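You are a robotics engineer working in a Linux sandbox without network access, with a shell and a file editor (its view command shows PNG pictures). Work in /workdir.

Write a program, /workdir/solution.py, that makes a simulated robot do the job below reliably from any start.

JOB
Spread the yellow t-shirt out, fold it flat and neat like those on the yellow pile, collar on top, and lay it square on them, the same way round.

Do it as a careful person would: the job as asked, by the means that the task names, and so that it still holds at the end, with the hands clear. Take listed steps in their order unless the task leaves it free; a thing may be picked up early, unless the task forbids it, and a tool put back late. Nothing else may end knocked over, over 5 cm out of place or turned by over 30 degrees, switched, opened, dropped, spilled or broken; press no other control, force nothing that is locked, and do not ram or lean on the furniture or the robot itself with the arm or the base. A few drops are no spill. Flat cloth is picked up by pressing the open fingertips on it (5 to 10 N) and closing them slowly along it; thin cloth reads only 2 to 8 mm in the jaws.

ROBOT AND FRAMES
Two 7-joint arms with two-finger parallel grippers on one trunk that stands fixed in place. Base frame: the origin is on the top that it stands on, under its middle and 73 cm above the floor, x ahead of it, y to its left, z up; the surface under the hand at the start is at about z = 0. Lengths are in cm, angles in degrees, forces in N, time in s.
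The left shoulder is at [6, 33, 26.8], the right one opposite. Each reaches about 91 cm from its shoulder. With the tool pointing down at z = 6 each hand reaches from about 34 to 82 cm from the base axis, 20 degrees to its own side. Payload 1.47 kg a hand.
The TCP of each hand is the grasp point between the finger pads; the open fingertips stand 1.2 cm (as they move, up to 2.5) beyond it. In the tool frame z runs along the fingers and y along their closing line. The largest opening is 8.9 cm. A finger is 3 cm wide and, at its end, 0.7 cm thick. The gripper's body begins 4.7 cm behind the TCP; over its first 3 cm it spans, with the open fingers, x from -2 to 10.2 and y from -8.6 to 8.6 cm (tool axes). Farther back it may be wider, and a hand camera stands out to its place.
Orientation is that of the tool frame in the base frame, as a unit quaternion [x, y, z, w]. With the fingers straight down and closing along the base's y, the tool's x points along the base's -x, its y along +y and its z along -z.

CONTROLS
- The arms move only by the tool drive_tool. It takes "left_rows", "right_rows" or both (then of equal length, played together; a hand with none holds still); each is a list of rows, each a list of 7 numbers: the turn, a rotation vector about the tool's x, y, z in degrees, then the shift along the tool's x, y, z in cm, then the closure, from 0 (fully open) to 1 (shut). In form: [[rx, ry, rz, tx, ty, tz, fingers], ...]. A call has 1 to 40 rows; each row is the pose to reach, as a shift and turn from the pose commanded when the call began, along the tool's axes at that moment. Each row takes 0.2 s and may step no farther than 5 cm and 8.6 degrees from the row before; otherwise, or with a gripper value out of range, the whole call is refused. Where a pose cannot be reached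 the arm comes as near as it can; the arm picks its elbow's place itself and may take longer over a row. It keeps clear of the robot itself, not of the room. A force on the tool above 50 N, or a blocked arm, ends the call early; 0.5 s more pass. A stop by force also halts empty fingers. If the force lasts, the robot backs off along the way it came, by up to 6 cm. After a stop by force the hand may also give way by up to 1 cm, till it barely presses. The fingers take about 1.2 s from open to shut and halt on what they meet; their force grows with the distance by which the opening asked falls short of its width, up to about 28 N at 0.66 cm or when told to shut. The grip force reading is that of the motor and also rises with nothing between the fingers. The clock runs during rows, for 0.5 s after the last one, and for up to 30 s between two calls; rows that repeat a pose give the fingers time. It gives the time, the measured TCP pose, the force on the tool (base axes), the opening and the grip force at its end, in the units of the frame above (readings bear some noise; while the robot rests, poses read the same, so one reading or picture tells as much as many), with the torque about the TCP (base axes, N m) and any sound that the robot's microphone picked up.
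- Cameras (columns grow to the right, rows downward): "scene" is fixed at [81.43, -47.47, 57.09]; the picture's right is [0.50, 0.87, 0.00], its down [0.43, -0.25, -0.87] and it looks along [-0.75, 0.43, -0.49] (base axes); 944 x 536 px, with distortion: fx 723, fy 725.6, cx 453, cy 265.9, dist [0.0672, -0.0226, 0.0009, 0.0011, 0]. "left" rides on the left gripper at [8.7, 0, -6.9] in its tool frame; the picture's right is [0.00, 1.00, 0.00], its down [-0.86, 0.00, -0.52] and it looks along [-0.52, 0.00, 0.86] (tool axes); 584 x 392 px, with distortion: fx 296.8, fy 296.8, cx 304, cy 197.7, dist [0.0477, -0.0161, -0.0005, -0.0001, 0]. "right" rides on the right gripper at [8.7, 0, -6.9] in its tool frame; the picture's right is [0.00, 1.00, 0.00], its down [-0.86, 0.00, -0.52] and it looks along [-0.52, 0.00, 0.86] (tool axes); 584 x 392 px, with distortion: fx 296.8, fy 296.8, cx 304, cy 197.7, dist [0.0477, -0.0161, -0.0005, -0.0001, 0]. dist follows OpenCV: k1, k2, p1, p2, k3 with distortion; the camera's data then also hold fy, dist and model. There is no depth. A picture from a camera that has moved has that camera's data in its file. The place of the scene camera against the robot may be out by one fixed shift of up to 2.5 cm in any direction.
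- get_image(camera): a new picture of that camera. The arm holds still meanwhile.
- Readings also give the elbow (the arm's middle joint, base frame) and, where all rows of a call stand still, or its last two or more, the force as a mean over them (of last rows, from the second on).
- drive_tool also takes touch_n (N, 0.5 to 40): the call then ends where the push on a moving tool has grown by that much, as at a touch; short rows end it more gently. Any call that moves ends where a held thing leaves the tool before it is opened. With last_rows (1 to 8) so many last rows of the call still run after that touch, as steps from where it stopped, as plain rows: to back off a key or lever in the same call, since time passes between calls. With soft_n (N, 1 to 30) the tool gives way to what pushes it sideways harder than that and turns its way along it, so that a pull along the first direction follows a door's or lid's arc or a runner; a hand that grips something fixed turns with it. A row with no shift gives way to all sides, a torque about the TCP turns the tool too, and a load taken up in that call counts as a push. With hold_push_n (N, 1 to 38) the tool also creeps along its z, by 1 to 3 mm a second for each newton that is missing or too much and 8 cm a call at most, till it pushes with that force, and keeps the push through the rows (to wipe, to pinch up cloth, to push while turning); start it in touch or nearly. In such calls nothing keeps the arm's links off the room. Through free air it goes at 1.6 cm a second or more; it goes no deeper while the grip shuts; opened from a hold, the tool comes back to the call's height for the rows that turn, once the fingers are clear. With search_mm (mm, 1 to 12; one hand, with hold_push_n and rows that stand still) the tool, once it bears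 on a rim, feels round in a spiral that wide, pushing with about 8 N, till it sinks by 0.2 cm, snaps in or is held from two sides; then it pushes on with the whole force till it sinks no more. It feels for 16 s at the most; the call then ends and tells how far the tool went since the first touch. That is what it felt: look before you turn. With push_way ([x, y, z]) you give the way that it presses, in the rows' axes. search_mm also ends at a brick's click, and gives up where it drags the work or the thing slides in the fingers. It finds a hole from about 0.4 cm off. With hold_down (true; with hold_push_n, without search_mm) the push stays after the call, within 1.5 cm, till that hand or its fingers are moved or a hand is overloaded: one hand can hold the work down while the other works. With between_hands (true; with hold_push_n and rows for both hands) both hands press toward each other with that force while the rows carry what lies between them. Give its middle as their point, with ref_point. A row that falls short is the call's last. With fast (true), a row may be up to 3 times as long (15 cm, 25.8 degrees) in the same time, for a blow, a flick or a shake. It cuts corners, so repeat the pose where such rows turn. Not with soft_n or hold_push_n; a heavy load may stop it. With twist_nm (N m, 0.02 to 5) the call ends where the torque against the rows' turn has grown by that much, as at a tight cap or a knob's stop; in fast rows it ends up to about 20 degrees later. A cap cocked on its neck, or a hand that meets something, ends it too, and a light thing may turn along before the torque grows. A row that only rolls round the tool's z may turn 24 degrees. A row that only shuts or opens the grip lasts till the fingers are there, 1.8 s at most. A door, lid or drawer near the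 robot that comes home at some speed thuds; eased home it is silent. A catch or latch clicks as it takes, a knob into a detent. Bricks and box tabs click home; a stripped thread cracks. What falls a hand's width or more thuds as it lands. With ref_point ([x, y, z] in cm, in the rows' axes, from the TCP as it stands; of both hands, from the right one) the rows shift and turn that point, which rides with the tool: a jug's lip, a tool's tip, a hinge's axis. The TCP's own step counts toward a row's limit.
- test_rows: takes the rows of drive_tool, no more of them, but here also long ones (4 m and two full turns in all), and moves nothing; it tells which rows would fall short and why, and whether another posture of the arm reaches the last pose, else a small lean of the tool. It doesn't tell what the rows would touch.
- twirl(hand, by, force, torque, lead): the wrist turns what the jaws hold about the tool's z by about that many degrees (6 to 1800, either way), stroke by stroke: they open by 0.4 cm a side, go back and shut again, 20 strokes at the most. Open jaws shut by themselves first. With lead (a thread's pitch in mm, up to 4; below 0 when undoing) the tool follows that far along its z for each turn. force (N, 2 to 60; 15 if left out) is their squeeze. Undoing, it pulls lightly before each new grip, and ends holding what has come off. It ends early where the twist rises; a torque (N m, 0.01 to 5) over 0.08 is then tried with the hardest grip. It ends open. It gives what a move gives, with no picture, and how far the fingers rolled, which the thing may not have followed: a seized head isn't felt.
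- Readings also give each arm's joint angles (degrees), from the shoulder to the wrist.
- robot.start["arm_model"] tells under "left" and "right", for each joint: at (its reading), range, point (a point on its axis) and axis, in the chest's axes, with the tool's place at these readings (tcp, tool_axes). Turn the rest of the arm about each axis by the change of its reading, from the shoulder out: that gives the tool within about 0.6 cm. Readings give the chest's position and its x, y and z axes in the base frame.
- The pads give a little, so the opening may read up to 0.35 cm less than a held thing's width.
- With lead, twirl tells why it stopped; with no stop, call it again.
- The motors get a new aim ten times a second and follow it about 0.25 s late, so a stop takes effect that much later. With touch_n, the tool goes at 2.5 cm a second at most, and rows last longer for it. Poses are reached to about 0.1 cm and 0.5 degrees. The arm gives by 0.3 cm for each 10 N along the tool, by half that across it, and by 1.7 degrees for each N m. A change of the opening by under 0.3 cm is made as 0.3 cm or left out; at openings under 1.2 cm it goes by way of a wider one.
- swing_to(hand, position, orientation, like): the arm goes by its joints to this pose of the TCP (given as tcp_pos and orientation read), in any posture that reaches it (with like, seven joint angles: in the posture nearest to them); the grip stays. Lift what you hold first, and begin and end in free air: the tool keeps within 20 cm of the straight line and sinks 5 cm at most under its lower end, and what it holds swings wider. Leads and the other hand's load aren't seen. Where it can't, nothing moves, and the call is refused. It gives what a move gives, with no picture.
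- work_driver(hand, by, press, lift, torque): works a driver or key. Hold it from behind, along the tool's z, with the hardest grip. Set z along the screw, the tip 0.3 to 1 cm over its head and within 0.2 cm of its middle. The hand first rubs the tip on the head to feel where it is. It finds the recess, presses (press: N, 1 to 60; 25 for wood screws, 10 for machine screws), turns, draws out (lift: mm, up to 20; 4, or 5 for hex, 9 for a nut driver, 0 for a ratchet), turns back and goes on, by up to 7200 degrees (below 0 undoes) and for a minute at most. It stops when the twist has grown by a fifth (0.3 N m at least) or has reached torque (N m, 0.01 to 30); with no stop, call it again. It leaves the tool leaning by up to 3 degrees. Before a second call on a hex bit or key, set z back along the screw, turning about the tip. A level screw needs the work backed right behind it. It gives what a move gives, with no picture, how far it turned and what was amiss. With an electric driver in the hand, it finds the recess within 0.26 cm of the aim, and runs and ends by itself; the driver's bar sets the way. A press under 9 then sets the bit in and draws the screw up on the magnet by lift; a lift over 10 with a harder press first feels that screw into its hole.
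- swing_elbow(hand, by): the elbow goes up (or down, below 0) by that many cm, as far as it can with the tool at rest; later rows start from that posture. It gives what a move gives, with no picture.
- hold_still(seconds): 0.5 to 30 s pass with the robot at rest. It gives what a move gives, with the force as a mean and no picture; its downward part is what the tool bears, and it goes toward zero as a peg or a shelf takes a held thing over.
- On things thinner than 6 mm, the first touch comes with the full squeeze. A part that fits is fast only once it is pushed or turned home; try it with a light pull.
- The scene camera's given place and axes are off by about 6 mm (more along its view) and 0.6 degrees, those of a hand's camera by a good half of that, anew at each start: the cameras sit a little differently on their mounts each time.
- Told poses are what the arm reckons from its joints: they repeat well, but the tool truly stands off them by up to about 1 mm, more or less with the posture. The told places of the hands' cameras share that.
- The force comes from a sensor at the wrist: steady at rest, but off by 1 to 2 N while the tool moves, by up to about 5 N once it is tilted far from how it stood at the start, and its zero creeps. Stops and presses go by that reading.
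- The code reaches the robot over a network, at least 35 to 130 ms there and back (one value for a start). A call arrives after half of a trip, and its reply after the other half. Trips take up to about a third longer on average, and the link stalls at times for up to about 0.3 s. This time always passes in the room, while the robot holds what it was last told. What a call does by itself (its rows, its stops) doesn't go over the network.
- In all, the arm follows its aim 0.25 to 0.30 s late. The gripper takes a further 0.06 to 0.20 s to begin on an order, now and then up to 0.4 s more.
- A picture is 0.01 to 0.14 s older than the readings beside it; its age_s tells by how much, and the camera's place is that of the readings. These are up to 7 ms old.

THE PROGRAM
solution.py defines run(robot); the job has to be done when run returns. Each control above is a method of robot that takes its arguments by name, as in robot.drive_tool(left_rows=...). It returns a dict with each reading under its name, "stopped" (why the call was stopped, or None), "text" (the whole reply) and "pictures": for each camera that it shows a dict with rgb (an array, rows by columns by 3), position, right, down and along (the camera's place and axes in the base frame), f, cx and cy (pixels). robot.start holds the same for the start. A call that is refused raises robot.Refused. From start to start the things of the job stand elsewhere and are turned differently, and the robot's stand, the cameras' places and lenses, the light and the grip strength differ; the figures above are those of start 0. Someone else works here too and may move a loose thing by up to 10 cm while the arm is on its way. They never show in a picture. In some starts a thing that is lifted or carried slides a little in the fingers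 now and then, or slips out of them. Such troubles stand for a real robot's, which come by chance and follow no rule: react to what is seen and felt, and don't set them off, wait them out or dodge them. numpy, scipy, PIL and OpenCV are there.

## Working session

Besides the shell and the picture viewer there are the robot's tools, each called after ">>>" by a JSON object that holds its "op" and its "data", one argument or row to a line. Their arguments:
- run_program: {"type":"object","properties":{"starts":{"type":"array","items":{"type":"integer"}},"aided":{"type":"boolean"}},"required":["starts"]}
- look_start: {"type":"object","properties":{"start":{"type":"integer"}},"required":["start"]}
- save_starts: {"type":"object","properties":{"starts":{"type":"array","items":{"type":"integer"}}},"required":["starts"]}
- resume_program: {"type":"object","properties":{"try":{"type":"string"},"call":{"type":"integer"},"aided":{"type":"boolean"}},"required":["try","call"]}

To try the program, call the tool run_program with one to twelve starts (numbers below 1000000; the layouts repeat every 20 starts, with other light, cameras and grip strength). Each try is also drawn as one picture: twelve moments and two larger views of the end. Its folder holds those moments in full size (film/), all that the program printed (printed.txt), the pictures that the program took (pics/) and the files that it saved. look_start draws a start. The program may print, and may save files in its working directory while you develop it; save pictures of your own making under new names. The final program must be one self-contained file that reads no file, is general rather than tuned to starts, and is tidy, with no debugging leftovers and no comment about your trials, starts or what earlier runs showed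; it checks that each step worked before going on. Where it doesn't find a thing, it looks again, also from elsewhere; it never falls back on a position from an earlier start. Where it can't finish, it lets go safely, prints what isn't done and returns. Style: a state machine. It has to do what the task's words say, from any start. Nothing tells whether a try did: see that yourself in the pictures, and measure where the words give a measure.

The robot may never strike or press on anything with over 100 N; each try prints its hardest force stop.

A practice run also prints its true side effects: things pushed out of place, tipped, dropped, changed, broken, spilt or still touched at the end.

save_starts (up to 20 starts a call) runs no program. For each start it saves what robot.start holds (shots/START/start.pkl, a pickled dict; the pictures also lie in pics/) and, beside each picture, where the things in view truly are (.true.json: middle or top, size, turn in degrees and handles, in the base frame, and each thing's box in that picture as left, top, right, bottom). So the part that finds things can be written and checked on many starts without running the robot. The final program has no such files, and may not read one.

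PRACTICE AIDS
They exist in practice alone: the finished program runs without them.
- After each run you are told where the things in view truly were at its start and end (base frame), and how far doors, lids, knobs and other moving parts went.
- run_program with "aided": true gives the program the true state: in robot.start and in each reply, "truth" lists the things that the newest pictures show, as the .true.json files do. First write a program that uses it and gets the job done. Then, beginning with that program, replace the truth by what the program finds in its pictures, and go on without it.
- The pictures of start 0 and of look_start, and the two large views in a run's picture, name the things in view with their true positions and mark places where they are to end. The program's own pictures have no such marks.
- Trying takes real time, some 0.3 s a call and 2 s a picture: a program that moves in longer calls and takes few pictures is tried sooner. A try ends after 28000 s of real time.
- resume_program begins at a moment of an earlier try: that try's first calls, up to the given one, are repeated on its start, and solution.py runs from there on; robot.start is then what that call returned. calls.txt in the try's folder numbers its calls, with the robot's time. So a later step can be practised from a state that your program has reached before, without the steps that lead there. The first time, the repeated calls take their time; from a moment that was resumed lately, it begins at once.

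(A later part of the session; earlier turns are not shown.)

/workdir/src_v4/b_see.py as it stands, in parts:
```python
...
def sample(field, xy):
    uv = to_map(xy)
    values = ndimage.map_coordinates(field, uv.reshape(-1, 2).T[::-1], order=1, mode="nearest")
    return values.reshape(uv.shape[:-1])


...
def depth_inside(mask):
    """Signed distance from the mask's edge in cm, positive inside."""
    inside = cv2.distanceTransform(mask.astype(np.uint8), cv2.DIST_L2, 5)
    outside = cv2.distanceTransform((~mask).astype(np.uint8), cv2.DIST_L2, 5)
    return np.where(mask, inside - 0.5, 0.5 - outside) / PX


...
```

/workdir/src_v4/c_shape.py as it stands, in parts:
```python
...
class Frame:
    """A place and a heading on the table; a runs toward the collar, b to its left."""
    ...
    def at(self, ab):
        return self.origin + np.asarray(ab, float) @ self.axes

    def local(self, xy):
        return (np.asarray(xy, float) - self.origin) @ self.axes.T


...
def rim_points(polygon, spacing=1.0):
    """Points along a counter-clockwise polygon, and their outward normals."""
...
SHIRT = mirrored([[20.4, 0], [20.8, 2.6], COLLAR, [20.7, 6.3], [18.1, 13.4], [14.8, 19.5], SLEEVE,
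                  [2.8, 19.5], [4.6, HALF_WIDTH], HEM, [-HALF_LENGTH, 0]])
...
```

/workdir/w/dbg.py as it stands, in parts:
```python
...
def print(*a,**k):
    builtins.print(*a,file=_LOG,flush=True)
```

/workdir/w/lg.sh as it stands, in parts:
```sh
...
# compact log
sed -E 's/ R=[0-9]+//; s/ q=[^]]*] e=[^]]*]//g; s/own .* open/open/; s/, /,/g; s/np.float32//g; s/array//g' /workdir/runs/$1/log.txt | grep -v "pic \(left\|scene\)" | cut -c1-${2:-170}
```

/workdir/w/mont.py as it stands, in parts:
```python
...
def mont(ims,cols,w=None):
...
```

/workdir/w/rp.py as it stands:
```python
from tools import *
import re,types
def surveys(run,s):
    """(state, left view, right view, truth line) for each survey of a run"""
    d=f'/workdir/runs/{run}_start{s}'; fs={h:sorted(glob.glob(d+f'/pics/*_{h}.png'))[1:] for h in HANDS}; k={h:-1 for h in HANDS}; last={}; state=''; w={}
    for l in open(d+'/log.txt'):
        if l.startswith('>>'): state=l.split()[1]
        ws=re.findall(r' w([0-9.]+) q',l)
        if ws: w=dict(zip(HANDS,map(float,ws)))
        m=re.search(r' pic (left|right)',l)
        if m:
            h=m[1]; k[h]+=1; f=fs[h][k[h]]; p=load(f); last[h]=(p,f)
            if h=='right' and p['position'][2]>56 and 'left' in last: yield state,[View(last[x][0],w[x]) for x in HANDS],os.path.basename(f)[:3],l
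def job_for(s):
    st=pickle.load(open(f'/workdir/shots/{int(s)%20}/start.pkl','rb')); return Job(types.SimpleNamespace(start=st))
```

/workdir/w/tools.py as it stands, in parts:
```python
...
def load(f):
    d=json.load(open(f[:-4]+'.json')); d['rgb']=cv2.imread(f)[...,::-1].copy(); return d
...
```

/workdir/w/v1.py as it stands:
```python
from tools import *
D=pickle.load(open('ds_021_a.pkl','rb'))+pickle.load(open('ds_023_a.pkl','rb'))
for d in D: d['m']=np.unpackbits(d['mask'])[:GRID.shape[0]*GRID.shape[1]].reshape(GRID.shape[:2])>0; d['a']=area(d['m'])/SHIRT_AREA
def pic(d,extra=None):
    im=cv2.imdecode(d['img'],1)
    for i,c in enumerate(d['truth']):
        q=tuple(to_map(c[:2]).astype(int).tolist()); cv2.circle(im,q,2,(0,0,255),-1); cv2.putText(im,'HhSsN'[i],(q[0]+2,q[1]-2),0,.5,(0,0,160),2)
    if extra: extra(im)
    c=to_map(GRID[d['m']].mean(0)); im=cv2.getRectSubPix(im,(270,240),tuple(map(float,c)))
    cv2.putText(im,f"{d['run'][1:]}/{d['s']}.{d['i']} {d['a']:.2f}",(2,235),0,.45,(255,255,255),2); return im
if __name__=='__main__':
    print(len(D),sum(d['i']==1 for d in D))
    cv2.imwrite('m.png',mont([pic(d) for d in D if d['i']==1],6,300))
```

View /workdir/w/m.png

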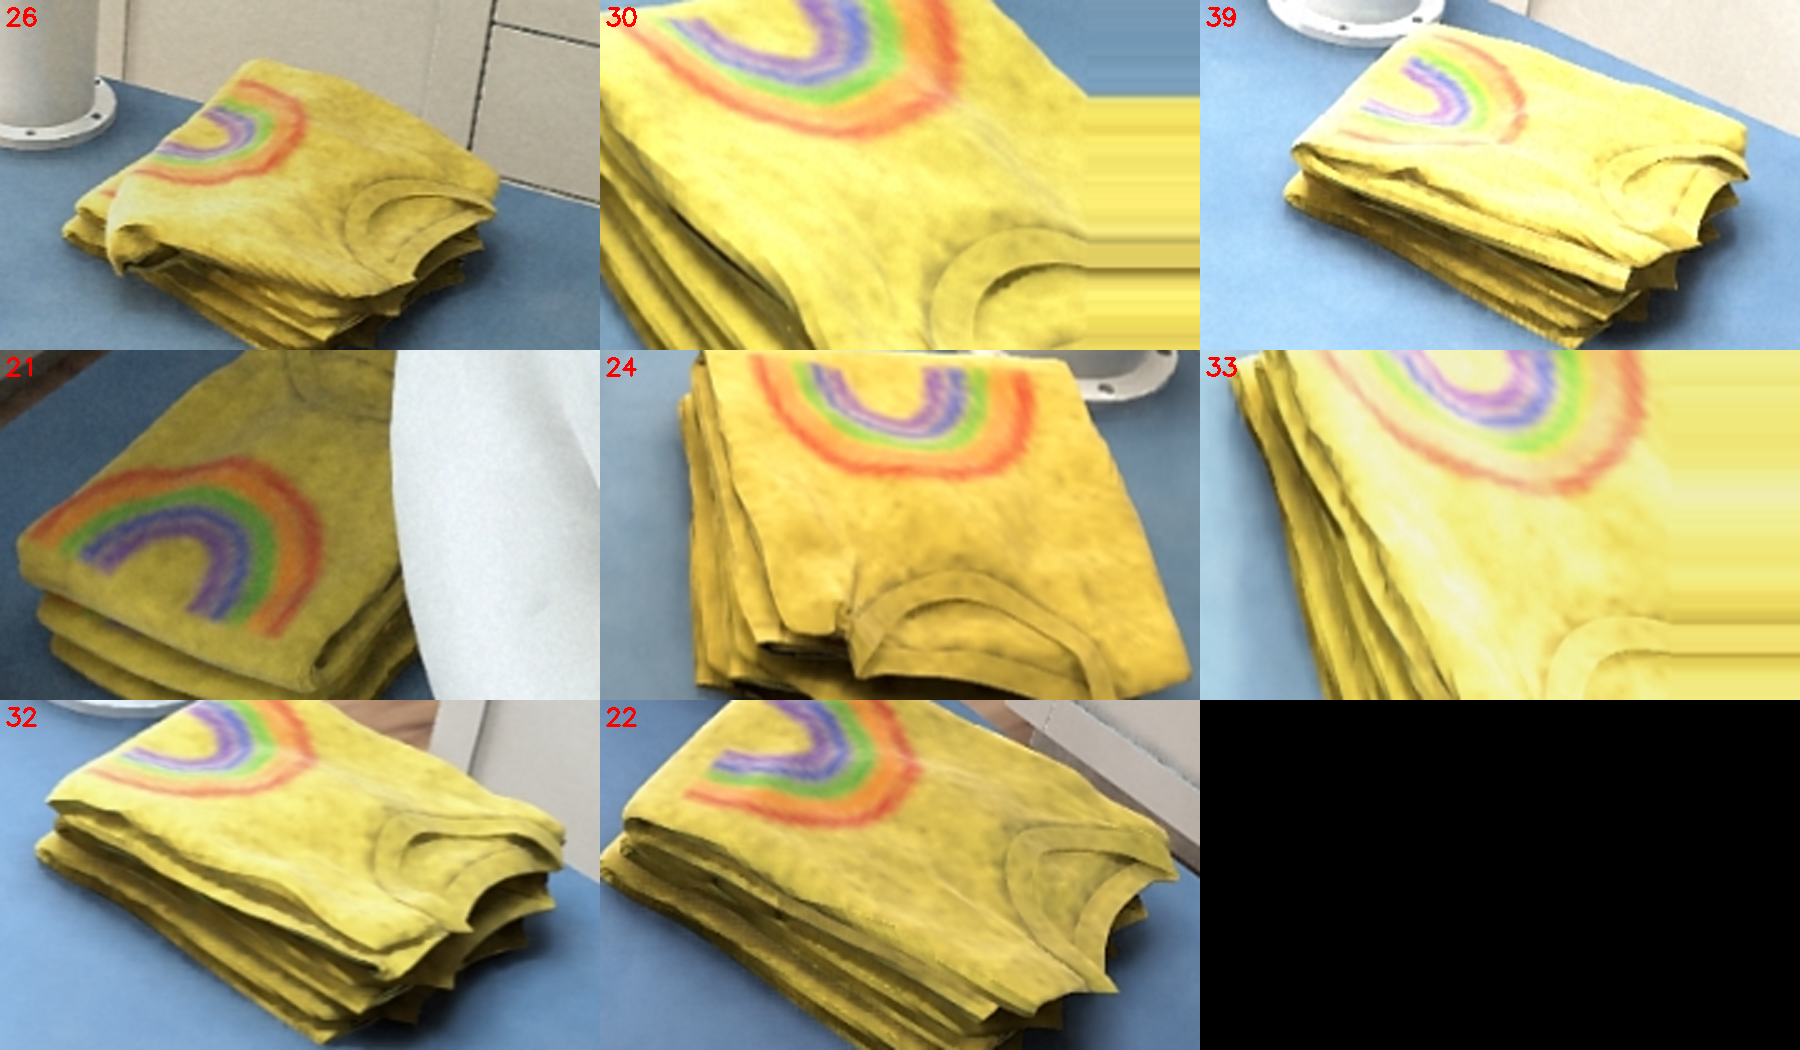

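```bash
cd /workdir; python3 - <<'E'
import glob,re
for f in sorted(glob.glob('runs/02[346]_*/log.txt')):
    st='';W=[];pw=None;done=False
    for l in open(f):
        if l.startswith('>>'): st=l.split()[1]
        if st=='inspect_packet' and l.startswith('== fit'): pw=re.search(r' w (\[.*?\])',l)[1]; W=[]
        if st=='stack':
            w=re.findall(r' w([\d.]+) q',l)
            if w and float(w[0])<1.2: W.append('/'.join(w))
        if st=='inspect_pile' and l.startswith('== fit') and not done: print(f[5:17],pw,re.search(r' w (\[.*?\])',l)[1],re.search(r'excess (\[.*?\])',l)[1],*W); done=True
E
```

```text
023_start0/l [19.1 19.6 19.5] [19.2 19.7 19.1] [0.25, 0.0, 0.0, 0.0] 0.49/0.75 0.49/0.61 0.49/0.61 0.49/0.61
023_start11/ [19.6 18.8 17.6] [19.1 20.3 18.4] [8.0625, 2.0, 0.0, 0.0] 1.08/1.21 0.37/0.68 0.71/0.65 0.47/0.56 0.47/0.56 0.47/0.56
023_start14/ [19.1 19.  18.3] [19.8 19.4 19.5] [30.125, 14.4375, 4.6875, 1.25] 0.84/0.71 0.8/0.69 0.76/0.64 0.76/0.64
023_start17/ [18.9 18.8 17.9] [19.9 18.6 18.6] [21.0, 10.0625, 3.5625, 0.0625] 0.63/0.44 0.59/0.44 0.55/0.41 0.55/0.44
023_start3/l [17.8 18.1 17.8] [19.1 18.9 18.6] [0.25, 0.0, 0.0, 0.0] 0.4/0.84 0.36/0.76 0.32/0.76 0.32/0.76
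023_start4/l [18.2 18.2 17.7] [22.5 21.9 18.3] [43.8125, 28.6875, 16.375, 9.5625] 0.92/0.72 0.8/0.68 0.8/0.68 0.8/0.68
023_start7/l [17.8 17.7 16.9] [17.8 17.8 18.3] [0.125, 0.0, 0.0, 0.0] 0.8/0.96 0.68/0.84 0.68/0.8 0.68/0.8
023_start9/l [18.5 18.3 18. ] [18.9 18.9 18.7] [0.4375, 0.0, 0.0, 0.0] 0.71/0.8 0.64/0.76 0.64/0.71 0.64/0.71
024_start14/ [18.5 18.1 17.5] [20.8 19.6 19.6] [25.375, 14.0625, 6.125, 2.1875] 0.99/1.36 0.71/0.71 0.69/0.69 0.64/0.69 0.64/0.69
024_start15/ [18.8 18.3 17. ] [19.2 18.7 18.8] [1.6875, 0.0, 0.0, 0.0] 0.65/0.8 0.55/0.72 0.51/0.72 0.55/0.68
024_start3/l [19.7 18.8 18.6] [19.6 19.4 19.2] [2.6875, 0.0, 0.0, 0.0] 0.68/0.72 0.6/0.6 0.52/0.6 0.52/0.6
024_start4/l [19.2 19.2 19.5] [19.6 19.8 21.5] [14.875, 1.875, 0.0, 0.0] 0.8/0.76 0.68/0.64 0.68/0.64 0.68/0.64
024_start7/l [17.6 17.6 17.3] [18.  17.9 18.2] [0.125, 0.0, 0.0, 0.0] 1.04/0.76 0.92/0.64 0.88/0.6 0.88/0.6
026_start21/ [17.4 17.9 17.9] [17.7 18.2 18. ] [1.0625, 0.0, 0.0, 0.0] 0.7/0.7 0.64/0.61 0.64/0.61 0.64/0.61
026_start22/ [17.8 18.4 17.4] [18.5 18.6 18.5] [3.9375, 1.25, 0.0625, 0.0] 0.71/0.65 0.53/0.53 0.48/0.48 0.48/0.48
026_start24/ [19.3 19.1 18.8] [19.2 19.7 19.6] [3.8125, 0.0, 0.0, 0.0] 0.32/0.8 0.77/0.77 0.67/0.64 0.67/0.64 0.67/0.64
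026_start26/ [19.1 19.1 18.2] [20.9 23.8 21.3] [43.3125, 26.5, 15.1875, 6.125] 0.63/0.53 0.44/0.36 0.44/0.32 0.44/0.32
026_start30/ [19.4 19.6 18.4] [19.5 20.  20.2] [15.75, 4.1875, 0.0, 0.0] 0.85/0.67 0.85/0.55 0.81/0.55 0.81/0.55
026_start32/ [18.2 18.3 17.4] [18.3 18.3 18.1] [0.0, 0.0, 0.0, 0.0] 0.92/0.82 0.82/0.76 0.79/0.76 0.79/0.76
026_start33/ [18.9 19.  17.9] [18.8 19.4 18.6] [0.8125, 0.0, 0.0, 0.0] 0.73/0.76 0.59/0.65 0.51/0.59 0.51/0.59
026_start39/ [18.2 18.4 18.2] [18.8 19.  18.7] [0.0, 0.0, 0.0, 0.0] 0.64/0.73 0.48/0.64 0.48/0.59 0.48/0.59
```

```bash
cd /workdir/w; R=25 W=380 python3 zz.py 026 5 26:4,5,6,7 22:6,7,8,9 30:4,5,6,7 32:6,7,8 2>&1 | tail -3
```

```text
(no output)
```

View /workdir/w/m.png

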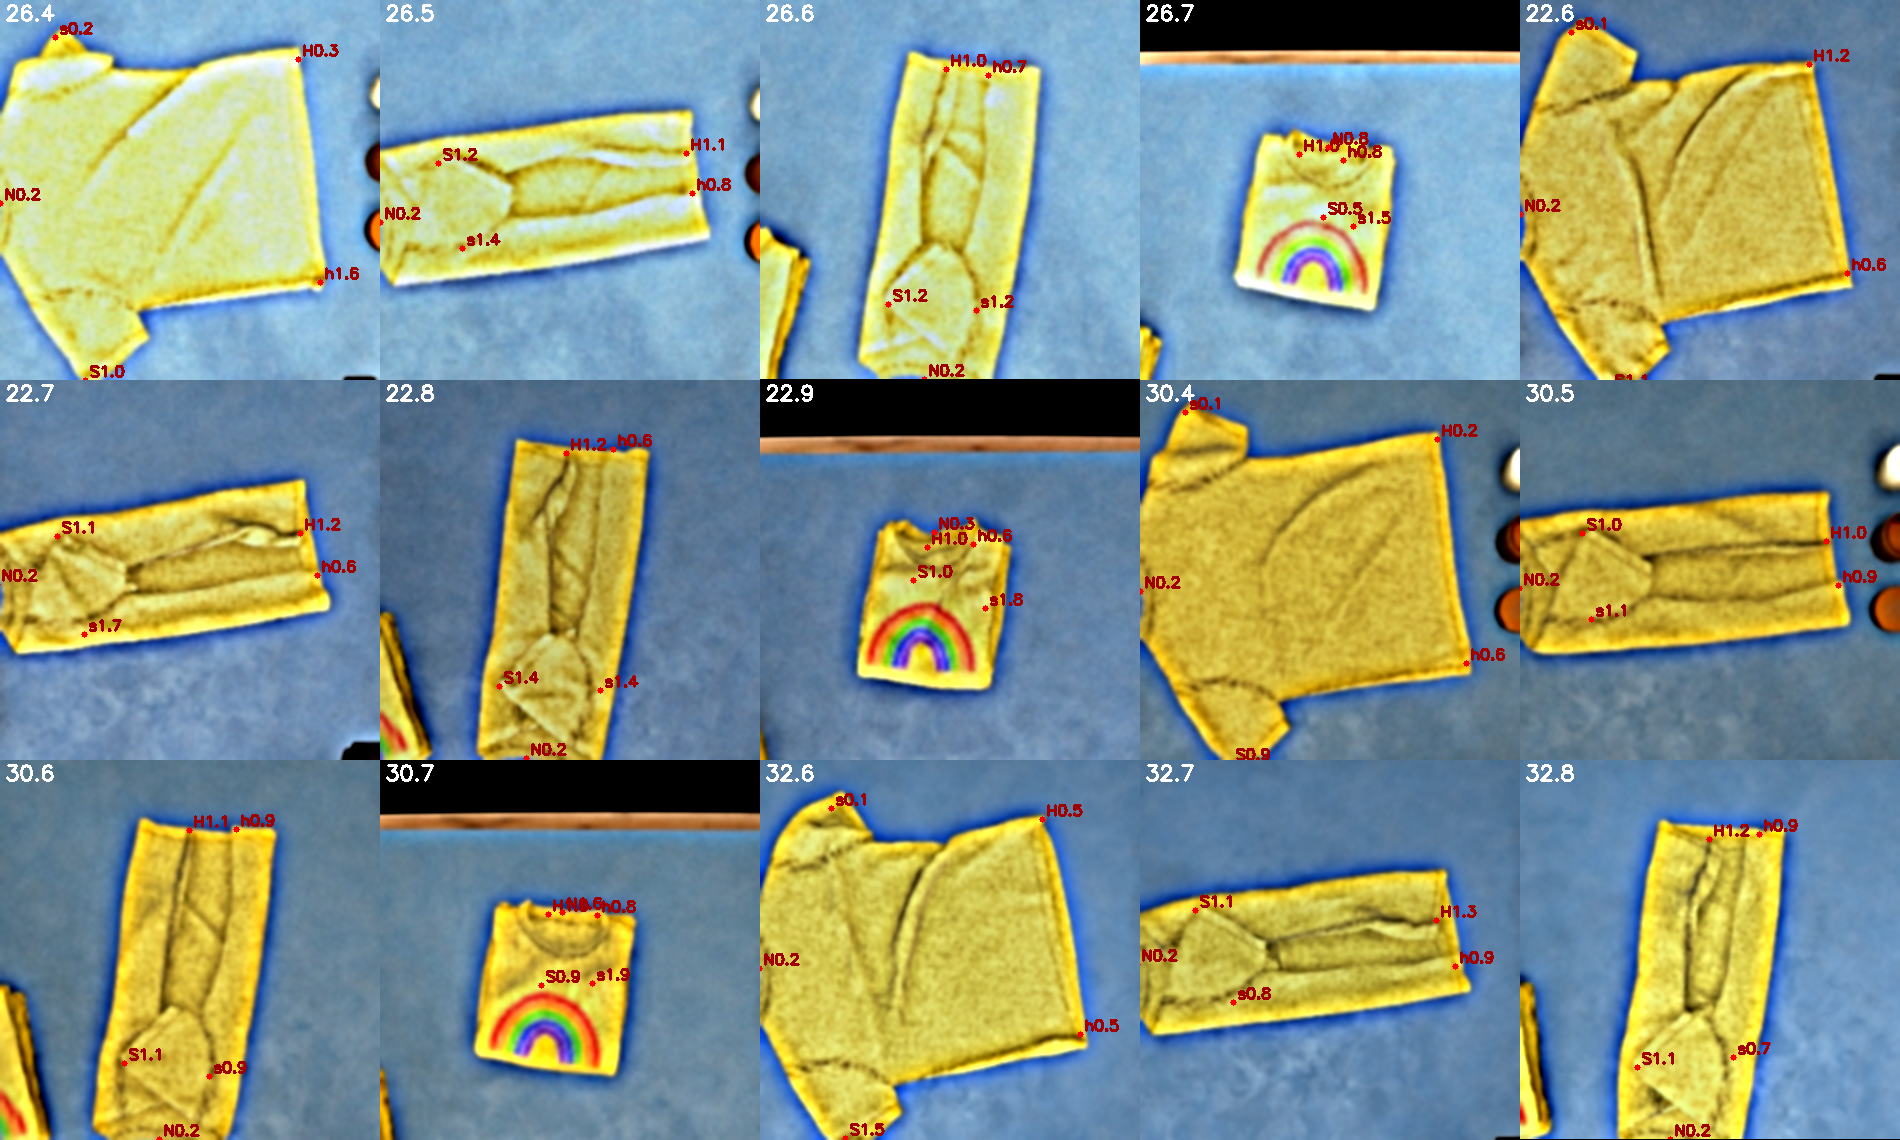

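```bash
cd /workdir; ls runs/026_start36/film; python3 - <<'E'
import glob,re
for s in (22,25,26,36,38,28,30,39,21,24,33,32):
    L=open(f'runs/026_start{s}/log.txt').read().split('\n'); W=[]; st=''; t0=0
    for l in L:
        if l.startswith('>>'): st=l.split()[1]; k=0
        m=re.search(r'drive(\d+) t=([\d.]+)',l)
        if m:
            t=float(m[2])
            if st=='lay_out' and int(m[1])>18 and k>0: W.append((t-.5-.2*int(m[1]),t-.5))
            k+=1
    for f in sorted(glob.glob(f'runs/026_start{s}/film/*')):
        m=re.findall(r'[\d.]+',f.split('/')[-1]); 
        try: t=float(m[-1].strip('.')) if m[-1].strip('.') else float(m[-2])
        except: continue
        for i,(a,b) in enumerate(W):
            if a-2<t<b: print(f,i,round(t-a,1),round(b-a,1))
E
awk '/^>> lay_out t=188/{p=1} /^>> inspect_spread t=204/{p=0} p' runs/026_start36/log.txt | sed -E 's/ e=\[[^]]*\]//g; s/R=[0-9]+//' | cut -c1-250
```

```text
00_0s.png
01_34s.png
02_66s.png
03_100s.png
04_128s.png
05_181s.png
06_234s.png
07_303s.png
08_386s.png
09_466s.png
10_576s.png
11_682s.png
runs/026_start28/film/05_162s.png 1 -1.7 5.2
runs/026_start30/film/06_161s.png 1 -0.8 5.2
runs/026_start39/film/07_207s.png 2 -0.1 5.2
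>> lay_out t=188
  #74 drive13 t=191.0  |l [48.44, -1.97, 53.41] F[0.0, -0.6, -0.8] w0.38 q=[23, 10, 20, 60, -5, 91, -36] |r [55.83, -22.24, 48.52] F[0.0, 0.5, -0.3] w0.45 q=[0, 14, 16, 57, -4, 106, 92]
  #75 drive13 t=194.0  |l [47.2, 1.51, 53.3] F[1.2, -4.0, -0.9] w0.38 q=[19, 2, 18, 70, 0, 88, -40] |r [57.1, -25.59, 48.53] F[-0.6, 2.8, 0.5] w0.45 q=[-2, 16, 14, 54, -4, 107, 87] stopped in row 12 (left hand): the force on the tool changed by as mu
  #76 drive26 t=199.8  |l [19.34, -9.74, 4.22] F[1.9, -2.6, 0.2] w0.38 q=[42, 17, 30, 133, -16, 33, 8] |r [32.98, -34.21, 3.9] F[-1.2, 2.9, 0.0] w0.45 q=[-7, -14, 6, 170, 3, 24, 72]
  #77 drive1 t=201.2  |l [19.36, -9.7, 4.47] F[-0.1, -0.2, -0.6] w3.01 q=[41, 17, 31, 133, -15, 34, 6] |r [33.03, -34.24, 4.23] F[0.8, 0.0, 0.0] w3.04 q=[-7, -15, 6, 169, 3, 25, 72]
  #78 drive5 t=202.8  |l [15.21, -10.7, 5.71] F[-0.2, -0.1, -0.5] w3.01 q=[45, 15, 33, 133, -14, 35, 12] |r [28.93, -35.14, 5.83] F[0.3, -0.1, -0.4] w3.04 q=[-8, -30, 4, 176, 3, 33, 70]
  #79 drive3 t=204.0  |l [16.06, -10.58, 15.49] F[0.1, -0.2, -0.2] w3.01 q=[41, 1, 36, 129, -1, 50, 1] |r [29.63, -35.16, 15.41] F[0.3, 0.5, -0.3] w3.04 q=[-8, -45, 3, 166, 3, 59, 69]
== goals {'left': [18.6, -8.1], 'right': [33.7, -35.5]}
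```

```bash
cd /workdir; python3 - <<'E'
import cv2,sys
sys.path.insert(0,'w'); from mont import mont
cv2.imwrite('w/m.png',mont([cv2.imread(f'runs/026_start{f}') for f in ('28/film/05_162s.png','30/film/06_161s.png','39/film/07_207s.png')],2,900))
E
python3 - <<'E'
import re,numpy as np
for s in (22,25,26,36,38,28,30,39,21,24,33,32):
    st=''; out=[]
    for l in open(f'/workdir/runs/026_start{s}/log.txt'):
        if l.startswith('>>'): st=l.split()[1]; k=0
        P=re.findall(r'\|. (\[.*?\]) F(\[.*?\]) w([\d.]+)',l)
        if P and st=='lay_out':
            k+=1; a,b=(np.array(eval(p[0])) for p in P)
            if k==1: out.append(f'[{np.linalg.norm(a-b):.0f}')
            if k==2 and a[2]>40: out.append(f'>{np.linalg.norm(a-b):.0f}'+('T' if 'stopped' in l else ''))
            if a[2]<6 and float(P[0][2])<1: out.append(f' F{abs(eval(P[0][1])[1]):.0f} w{P[0][2]}/{P[1][2]}]')
    print(s,''.join(out[:15]))
E
```

```text
22 [32 F0 w0.24/0.36][26>32 F1 w0.41/0.27][27>32 F1 w0.36/0.27][26>32 F0 w0.36/0.24][30>32 F0 w0.32/0.24][30
25 [30>32 F0 w0.23/0.3][31 F0 w0.27/0.23][24>30T F1 w0.23/0.42][30 F1 w0.46/0.3][27>31 F1 w0.61/0.34][28>31
26 [29>32 F0 w0.36/0.32][30>32 F0 w0.23/0.23][31 F0 w0.23/0.32][31 F0 w0.4/0.4][27>31 F0 w0.32/0.27][29>32
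36 [30>32 F0 w0.24/0.35][31 F0 w0.32/0.28][22>29T F3 w0.38/0.45][22>32 F0 w0.35/0.21][24>31T F2 w0.45/0.45][23
38 [30>32 F1 w0.32/0.36][30>32 F1 w0.36/0.32][30>32 F0 w0.28/0.24][26>32 F2 w0.24/0.36][23>28T F2 w0.24/0.32]
28 [31 F0 w0.37/0.22][28>32 F0 w0.3/0.22][28>32 F0 w0.22/0.3][28>32 F0 w0.3/0.22][29>32 F0 w0.37/0.37][30
30 [30>32 F0 w0.22/0.22][30>32 F0 w0.15/0.22][28>32 F0 w0.3/0.3]
39 [31>32 F0 w0.4/0.35][29>32 F0 w0.24/0.24][31 F0 w0.24/0.24]
21 [30>32 F0 w0.29/0.26][28>32 F0 w0.29/0.38][29>32 F0 w0.32/0.26]
24 [32 F0 w0.29/0.24][29>32 F0 w0.32/0.29][32 F0 w0.19/0.24]
33 [30>32 F0 w0.32/0.24][32 F0 w0.27/0.24][28>32 F0 w0.35/0.24][27>32 F0 w0.27/0.32]
32 [30>32 F0 w0.33/0.33][29>32 F0 w0.33/0.33][28>32 F1 w0.36/0.4][26>32 F0 w0.26/0.36][29>32 F0 w0.26/0.36]
```

View /workdir/w/m.png

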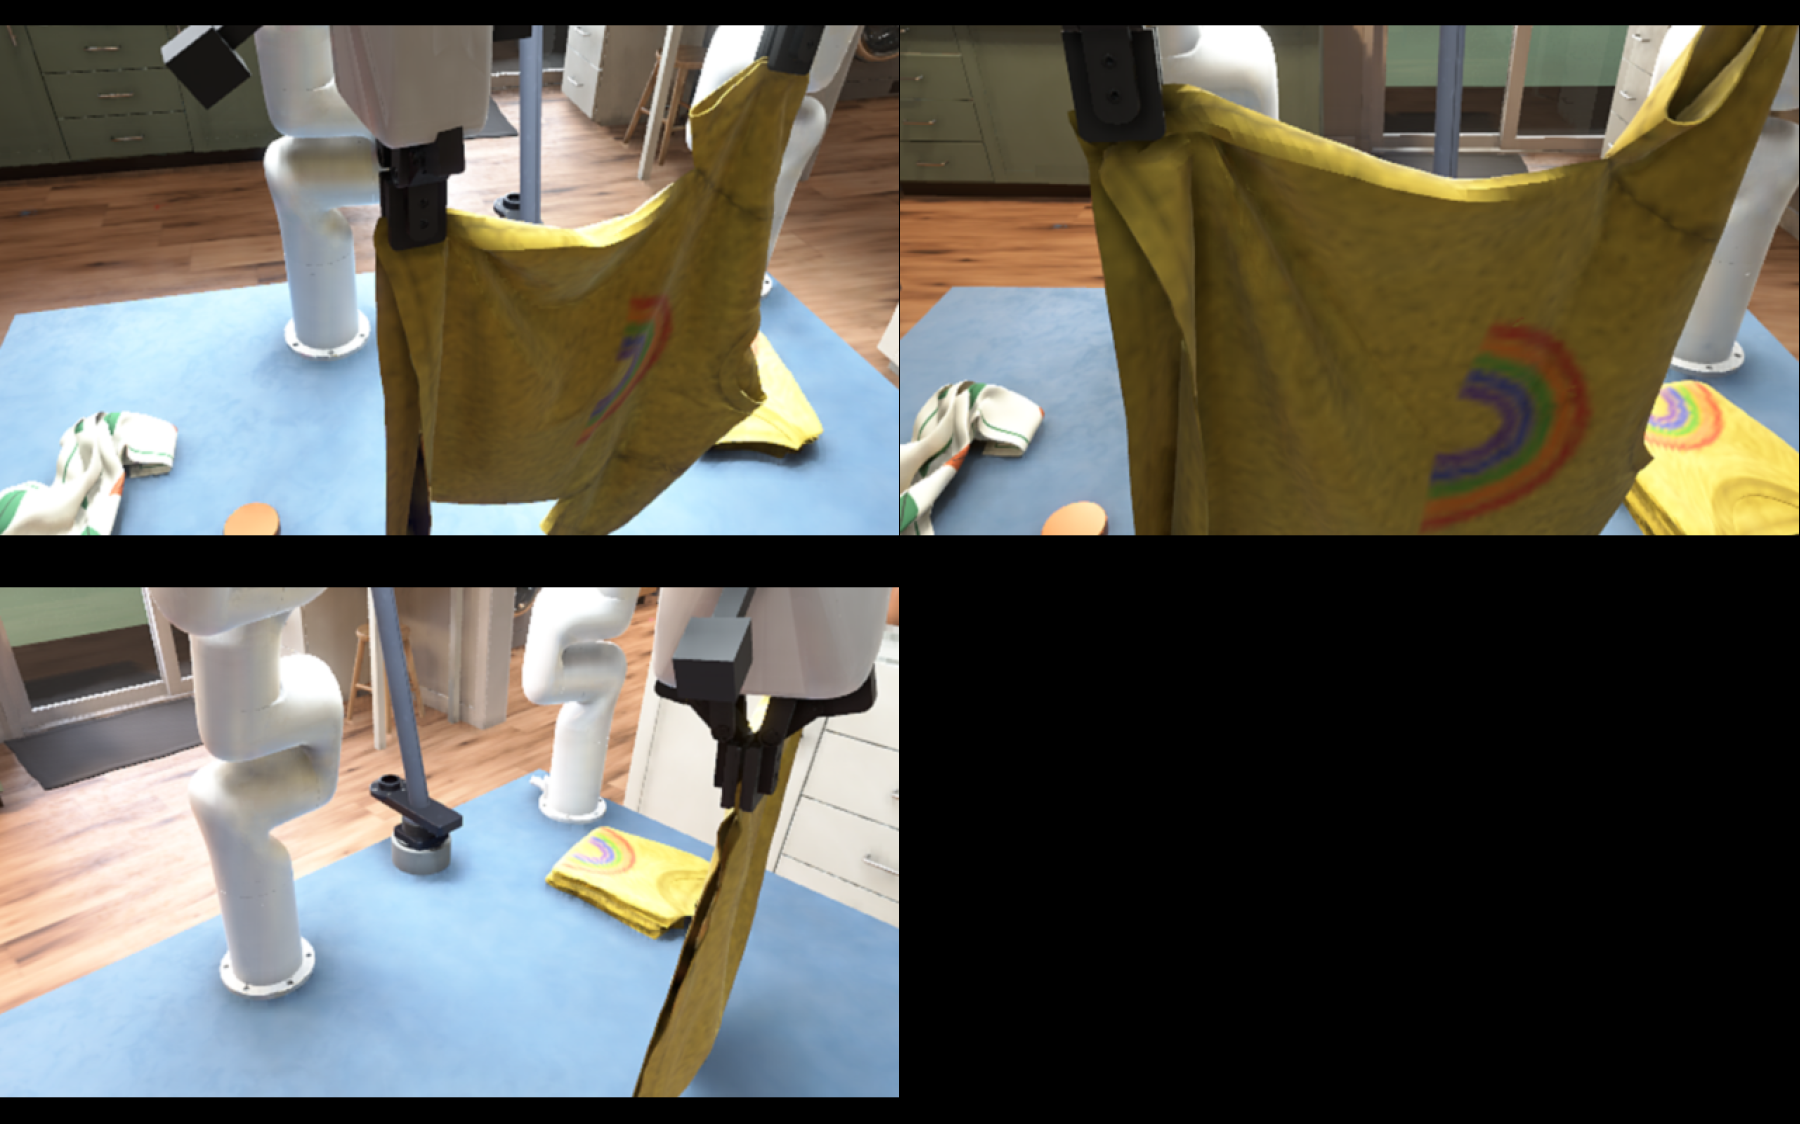

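```bash
cd /workdir; python3 - <<'E'
import glob,re,numpy as np
np.set_printoptions(precision=1,suppress=True)
for f in sorted(glob.glob('runs/02[346]_*/log.txt')):
    st='';W=[];done=False;T=None
    for l in open(f):
        if l.startswith('>>'): st=l.split()[1]
        m=re.search(r'own (\[\[.*\]\]) neck (\[.*?\])',l)
        if m: T=np.array(eval(m[1])+[eval(m[2])])[:,:2]
        m=re.search(r'== fit \[ *(\S+) +(\S+?) *\] (-?\d+)',l)
        if m:
            a=np.radians(float(m[3])); R=np.array([[np.cos(a),np.sin(a)],[-np.sin(a),np.cos(a)]]); L=(T-[float(m[1]),float(m[2])])@R.T; w=np.array([float(x) for x in re.search(r' w \[(.*?)\]',l)[1].split()])
            H=L[:2][np.argsort(-L[:2,1])]
            if st=='inspect_packet': P=(H,L[4],w); W=[]
            if st=='inspect_pile' and not done: print(f[5:17],'hemL',P[0][0],'hemR',P[0][1],'N %.1f'%P[1][0],'grip',W[-1],'w %.1f widen %.1f'%(P[2].mean(),(w-P[2]).mean()),'after',H[0],H[1]); done=True
        if st=='stack':
            w=re.findall(r' w([\d.]+) q',l)
            if w and float(w[0])<1.2: W.append('/'.join(w))
E
cd w; cat > v12.py <<'E'
from v1 import *
R=pickle.load(open('v10.pkl','rb')); E=[]
pts,_=rim_points(SHIRT,0.7)
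for r in R:
    if r['a']<.92 or min(r['tips'])<-2.5: continue
    F=Frame(r['origin'],r['angle']); D=depth_inside(r['m']); N=F.local(r['truth'][4,:2]); o=[]
    for lim,rot in ((19.8,0),(20.2,0),(19.8,1),(20.2,1)):
        P=pts[pts[:,0]>lim]-[20.4,0]
        f=lambda q:sample(D,Frame(F.at([20.4+q[0],q[1]]),F.angle+rot*q[2]).at(P))
        x=min((optimize.least_squares(f,[0,b,0],x_scale=[1,1,5]) for b in (-2,0,2)),key=lambda r:r.cost).x; o.append(x[1])
    E.append([N[1],*o])
E=np.array(E); np.set_printoptions(precision=2)
print(len(E),'true',E[:,0].mean(),E[:,0].std()); d=E[:,1:]-E[:,:1]; print(d.mean(0),d.std(0),np.abs(d).max(0))
E
python3 v12.py
```

```text
023_start0/l hemL [10.4  1.9] hemR [ 7.9 -3.2] N 9.5 grip 0.49/0.61 w 19.4 widen -0.1 after [10.2  2.4] [ 8.3 -3. ]
023_start11/ hemL [8.  2.9] hemR [10.2 -4.5] N 10.1 grip 0.47/0.56 w 18.7 widen 0.6 after [ 9.3 -4.8] [  0.3 -11.9]
023_start14/ hemL [10.   1.7] hemR [10.6 -2.9] N 9.7 grip 0.76/0.64 w 18.8 widen 0.8 after [8.9 3.1] [ 9.8 -1.6]
023_start17/ hemL [8.5 4.7] hemR [ 8.3 -2.6] N 5.9 grip 0.55/0.44 w 18.5 widen 0.5 after [6.9 5. ] [ 6.1 -6.4]
023_start3/l hemL [9.6 1.7] hemR [10.2 -4.2] N 9.7 grip 0.32/0.76 w 17.9 widen 1.0 after [9.7 3.5] [10.5 -4.2]
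023_start4/l hemL [8.8 2.3] hemR [ 8.8 -2.7] N 10.3 grip 0.8/0.68 w 18.0 widen 2.9 after [9.3 2. ] [ 9.  -3.8]
023_start7/l hemL [10.4  1. ] hemR [10.5 -1.8] N 9.3 grip 0.68/0.8 w 17.5 widen 0.5 after [10.4  1.2] [10.6 -2. ]
023_start9/l hemL [10.   2.1] hemR [ 9.5 -2.6] N 9.0 grip 0.64/0.71 w 18.3 widen 0.6 after [10.1  1.1] [ 9.5 -3.4]
024_start14/ hemL [9.4 0.7] hemR [12.4 -2.7] N 9.1 grip 0.64/0.69 w 18.0 widen 2.0 after [9.8 1.7] [12.5 -1.2]
024_start15/ hemL [10.3  4. ] hemR [ 8.4 -2.4] N 10.1 grip 0.55/0.68 w 18.0 widen 0.9 after [9.1 4.5] [ 8.1 -2.4]
024_start3/l hemL [10.  1.] hemR [ 9.2 -4. ] N 9.8 grip 0.52/0.6 w 19.0 widen 0.4 after [9.9 1.9] [ 9.3 -3.6]
024_start4/l hemL [8.4 2.3] hemR [ 8.2 -2.7] N 3.6 grip 0.68/0.64 w 19.3 widen 1.0 after [8.7 4. ] [ 8.5 -1.7]
024_start7/l hemL [10.3  1.6] hemR [10.8 -2.9] N 9.4 grip 0.88/0.6 w 17.5 widen 0.5 after [9.5 2.8] [10.4 -2.4]
026_start21/ hemL [9.4 1.8] hemR [10.6 -2.8] N 10.2 grip 0.64/0.61 w 17.7 widen 0.2 after [9.5 2.3] [10.2 -2.5]
026_start22/ hemL [7.8 2.1] hemR [ 9.1 -3.8] N 9.8 grip 0.48/0.48 w 17.9 widen 0.7 after [8.1 2.3] [ 9.3 -4.1]
026_start24/ hemL [7.8 2.6] hemR [ 8.1 -1.9] N 9.3 grip 0.67/0.64 w 19.1 widen 0.4 after [8.8 2.2] [ 9.4 -2.9]
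026_start26/ hemL [8.1 3.8] hemR [ 8.3 -2. ] N 9.7 grip 0.44/0.32 w 18.8 widen 3.2 after [5.8 6.6] [7.6 4. ]
026_start30/ hemL [9.5 2.2] hemR [10.2 -4.2] N 10.0 grip 0.81/0.55 w 19.1 widen 0.8 after [8.4 2. ] [ 9.  -4.5]
026_start32/ hemL [8.2 1.6] hemR [10.1 -4.7] N 9.2 grip 0.79/0.76 w 18.0 widen 0.3 after [9.1 2. ] [10.1 -4.3]
026_start33/ hemL [8.  3.5] hemR [ 9.1 -4.9] N 10.5 grip 0.51/0.59 w 18.6 widen 0.3 after [7.8 3.9] [ 8.7 -5.2]
026_start39/ hemL [8.5 2.9] hemR [ 9.5 -2.4] N 9.8 grip 0.48/0.59 w 18.3 widen 0.6 after [8.2 3.7] [ 8.1 -2.8]
74 true 0.06359742282472908 0.7241779226794703
[-0.19 -0.17 -0.17 -0.16] [0.44 0.4  0.37 0.38] [1.16 1.02 0.75 0.83]
```

```bash
cd /workdir; ls; ls src w runs; wc -l src/*.py
```

```text
__pycache__
pics
runs
shots
solution.py
src
src_old1
src_v1
src_v2
src_v3
src_v4
start0
w
runs:
002_start0
003_start0
004_start0
004_start1
004_start5
005_start0
005_start11
005_start12
005_start2
005_start3
005_start5
005_start6
005_start7
006_start0
006_start11
006_start12
006_start2
006_start3
006_start5
006_start6
006_start7
007_start0
007_start14
007_start4
008_start0
008_start1
008_start10
008_start14
008_start15
008_start2
008_start3
008_start4
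008_start5
008_start8
009_start0
009_start1
009_start11
009_start14
009_start2
009_start3
009_start4
009_start5
010_start2
011_start11
012_start2
013_start2
014_start14
014_start15
014_start2
014_start4
015_start2
016_start2
017_start2
018_start2
019_start2
020_start2
021_start0
021_start1
021_start10
021_start13
021_start14
021_start15
021_start2
021_start3
021_start4
021_start5
021_start6
021_start8
022_start0
022_start14
022_start4
022_start8
023_start0
023_start1
023_start11
023_start12
023_start14
023_start15
023_start17
023_start3
023_start4
023_start7
023_start8
023_start9
024_start1
024_start13
024_start14
024_start15
024_start3
024_start4
024_start7
024_start8
025_start1
025_start13
025_start14
025_start15
025_start4
025_start8
026_start21
026_start22
026_start24
026_start25
026_start26
026_start28
026_start30
026_start32
026_start33
026_start36
026_start38
026_start39

src:
a_head.py
b_see.py
c_shape.py
d_move.py
e_table.py
f_cloth.py
g_job.py

w:
L.py
c1.txt
c2.txt
cal.py
cal2.py
cal3.py
cam.py
ch.py
chk.py
co.py
dbg.py
dg.py
dry.py
dry2.py
ds.py
ds024.out
ds_021_a.pkl
ds_023_a.pkl
ds_024_a.pkl
e1.py
e10.py
e2.py
e3.py
e4.py
e5.py
e6.py
e7.py
e8.py
e9.py
ed1.py
fp.py
ids.txt
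k1.py
k2.py
kin.py
lg.sh
lib0.py
log.txt
m.png
m2.png
mk.sh
mock.py
mock2.py
mont.py
o.py
p.py
pe.py
pk.py
pr.py
rp.py
sh.py
sq.py
st.py
t1.py
t2.py
t3.py
t4.py
t5.py
t6.py
td.py
tools.py
tr.py
v.py
v1.py
v10.pkl
v10.py
v11.py
v12.py
v2.pkl
v2.py
v3.py
v4.py
v5.py
v6.py
v7.py
v8.py
v9.py
x1.py
zz.py
   41 src/a_head.py
  150 src/b_see.py
  142 src/c_shape.py
  200 src/d_move.py
   95 src/e_table.py
  203 src/f_cloth.py
  545 src/g_job.py
 1376 total
```

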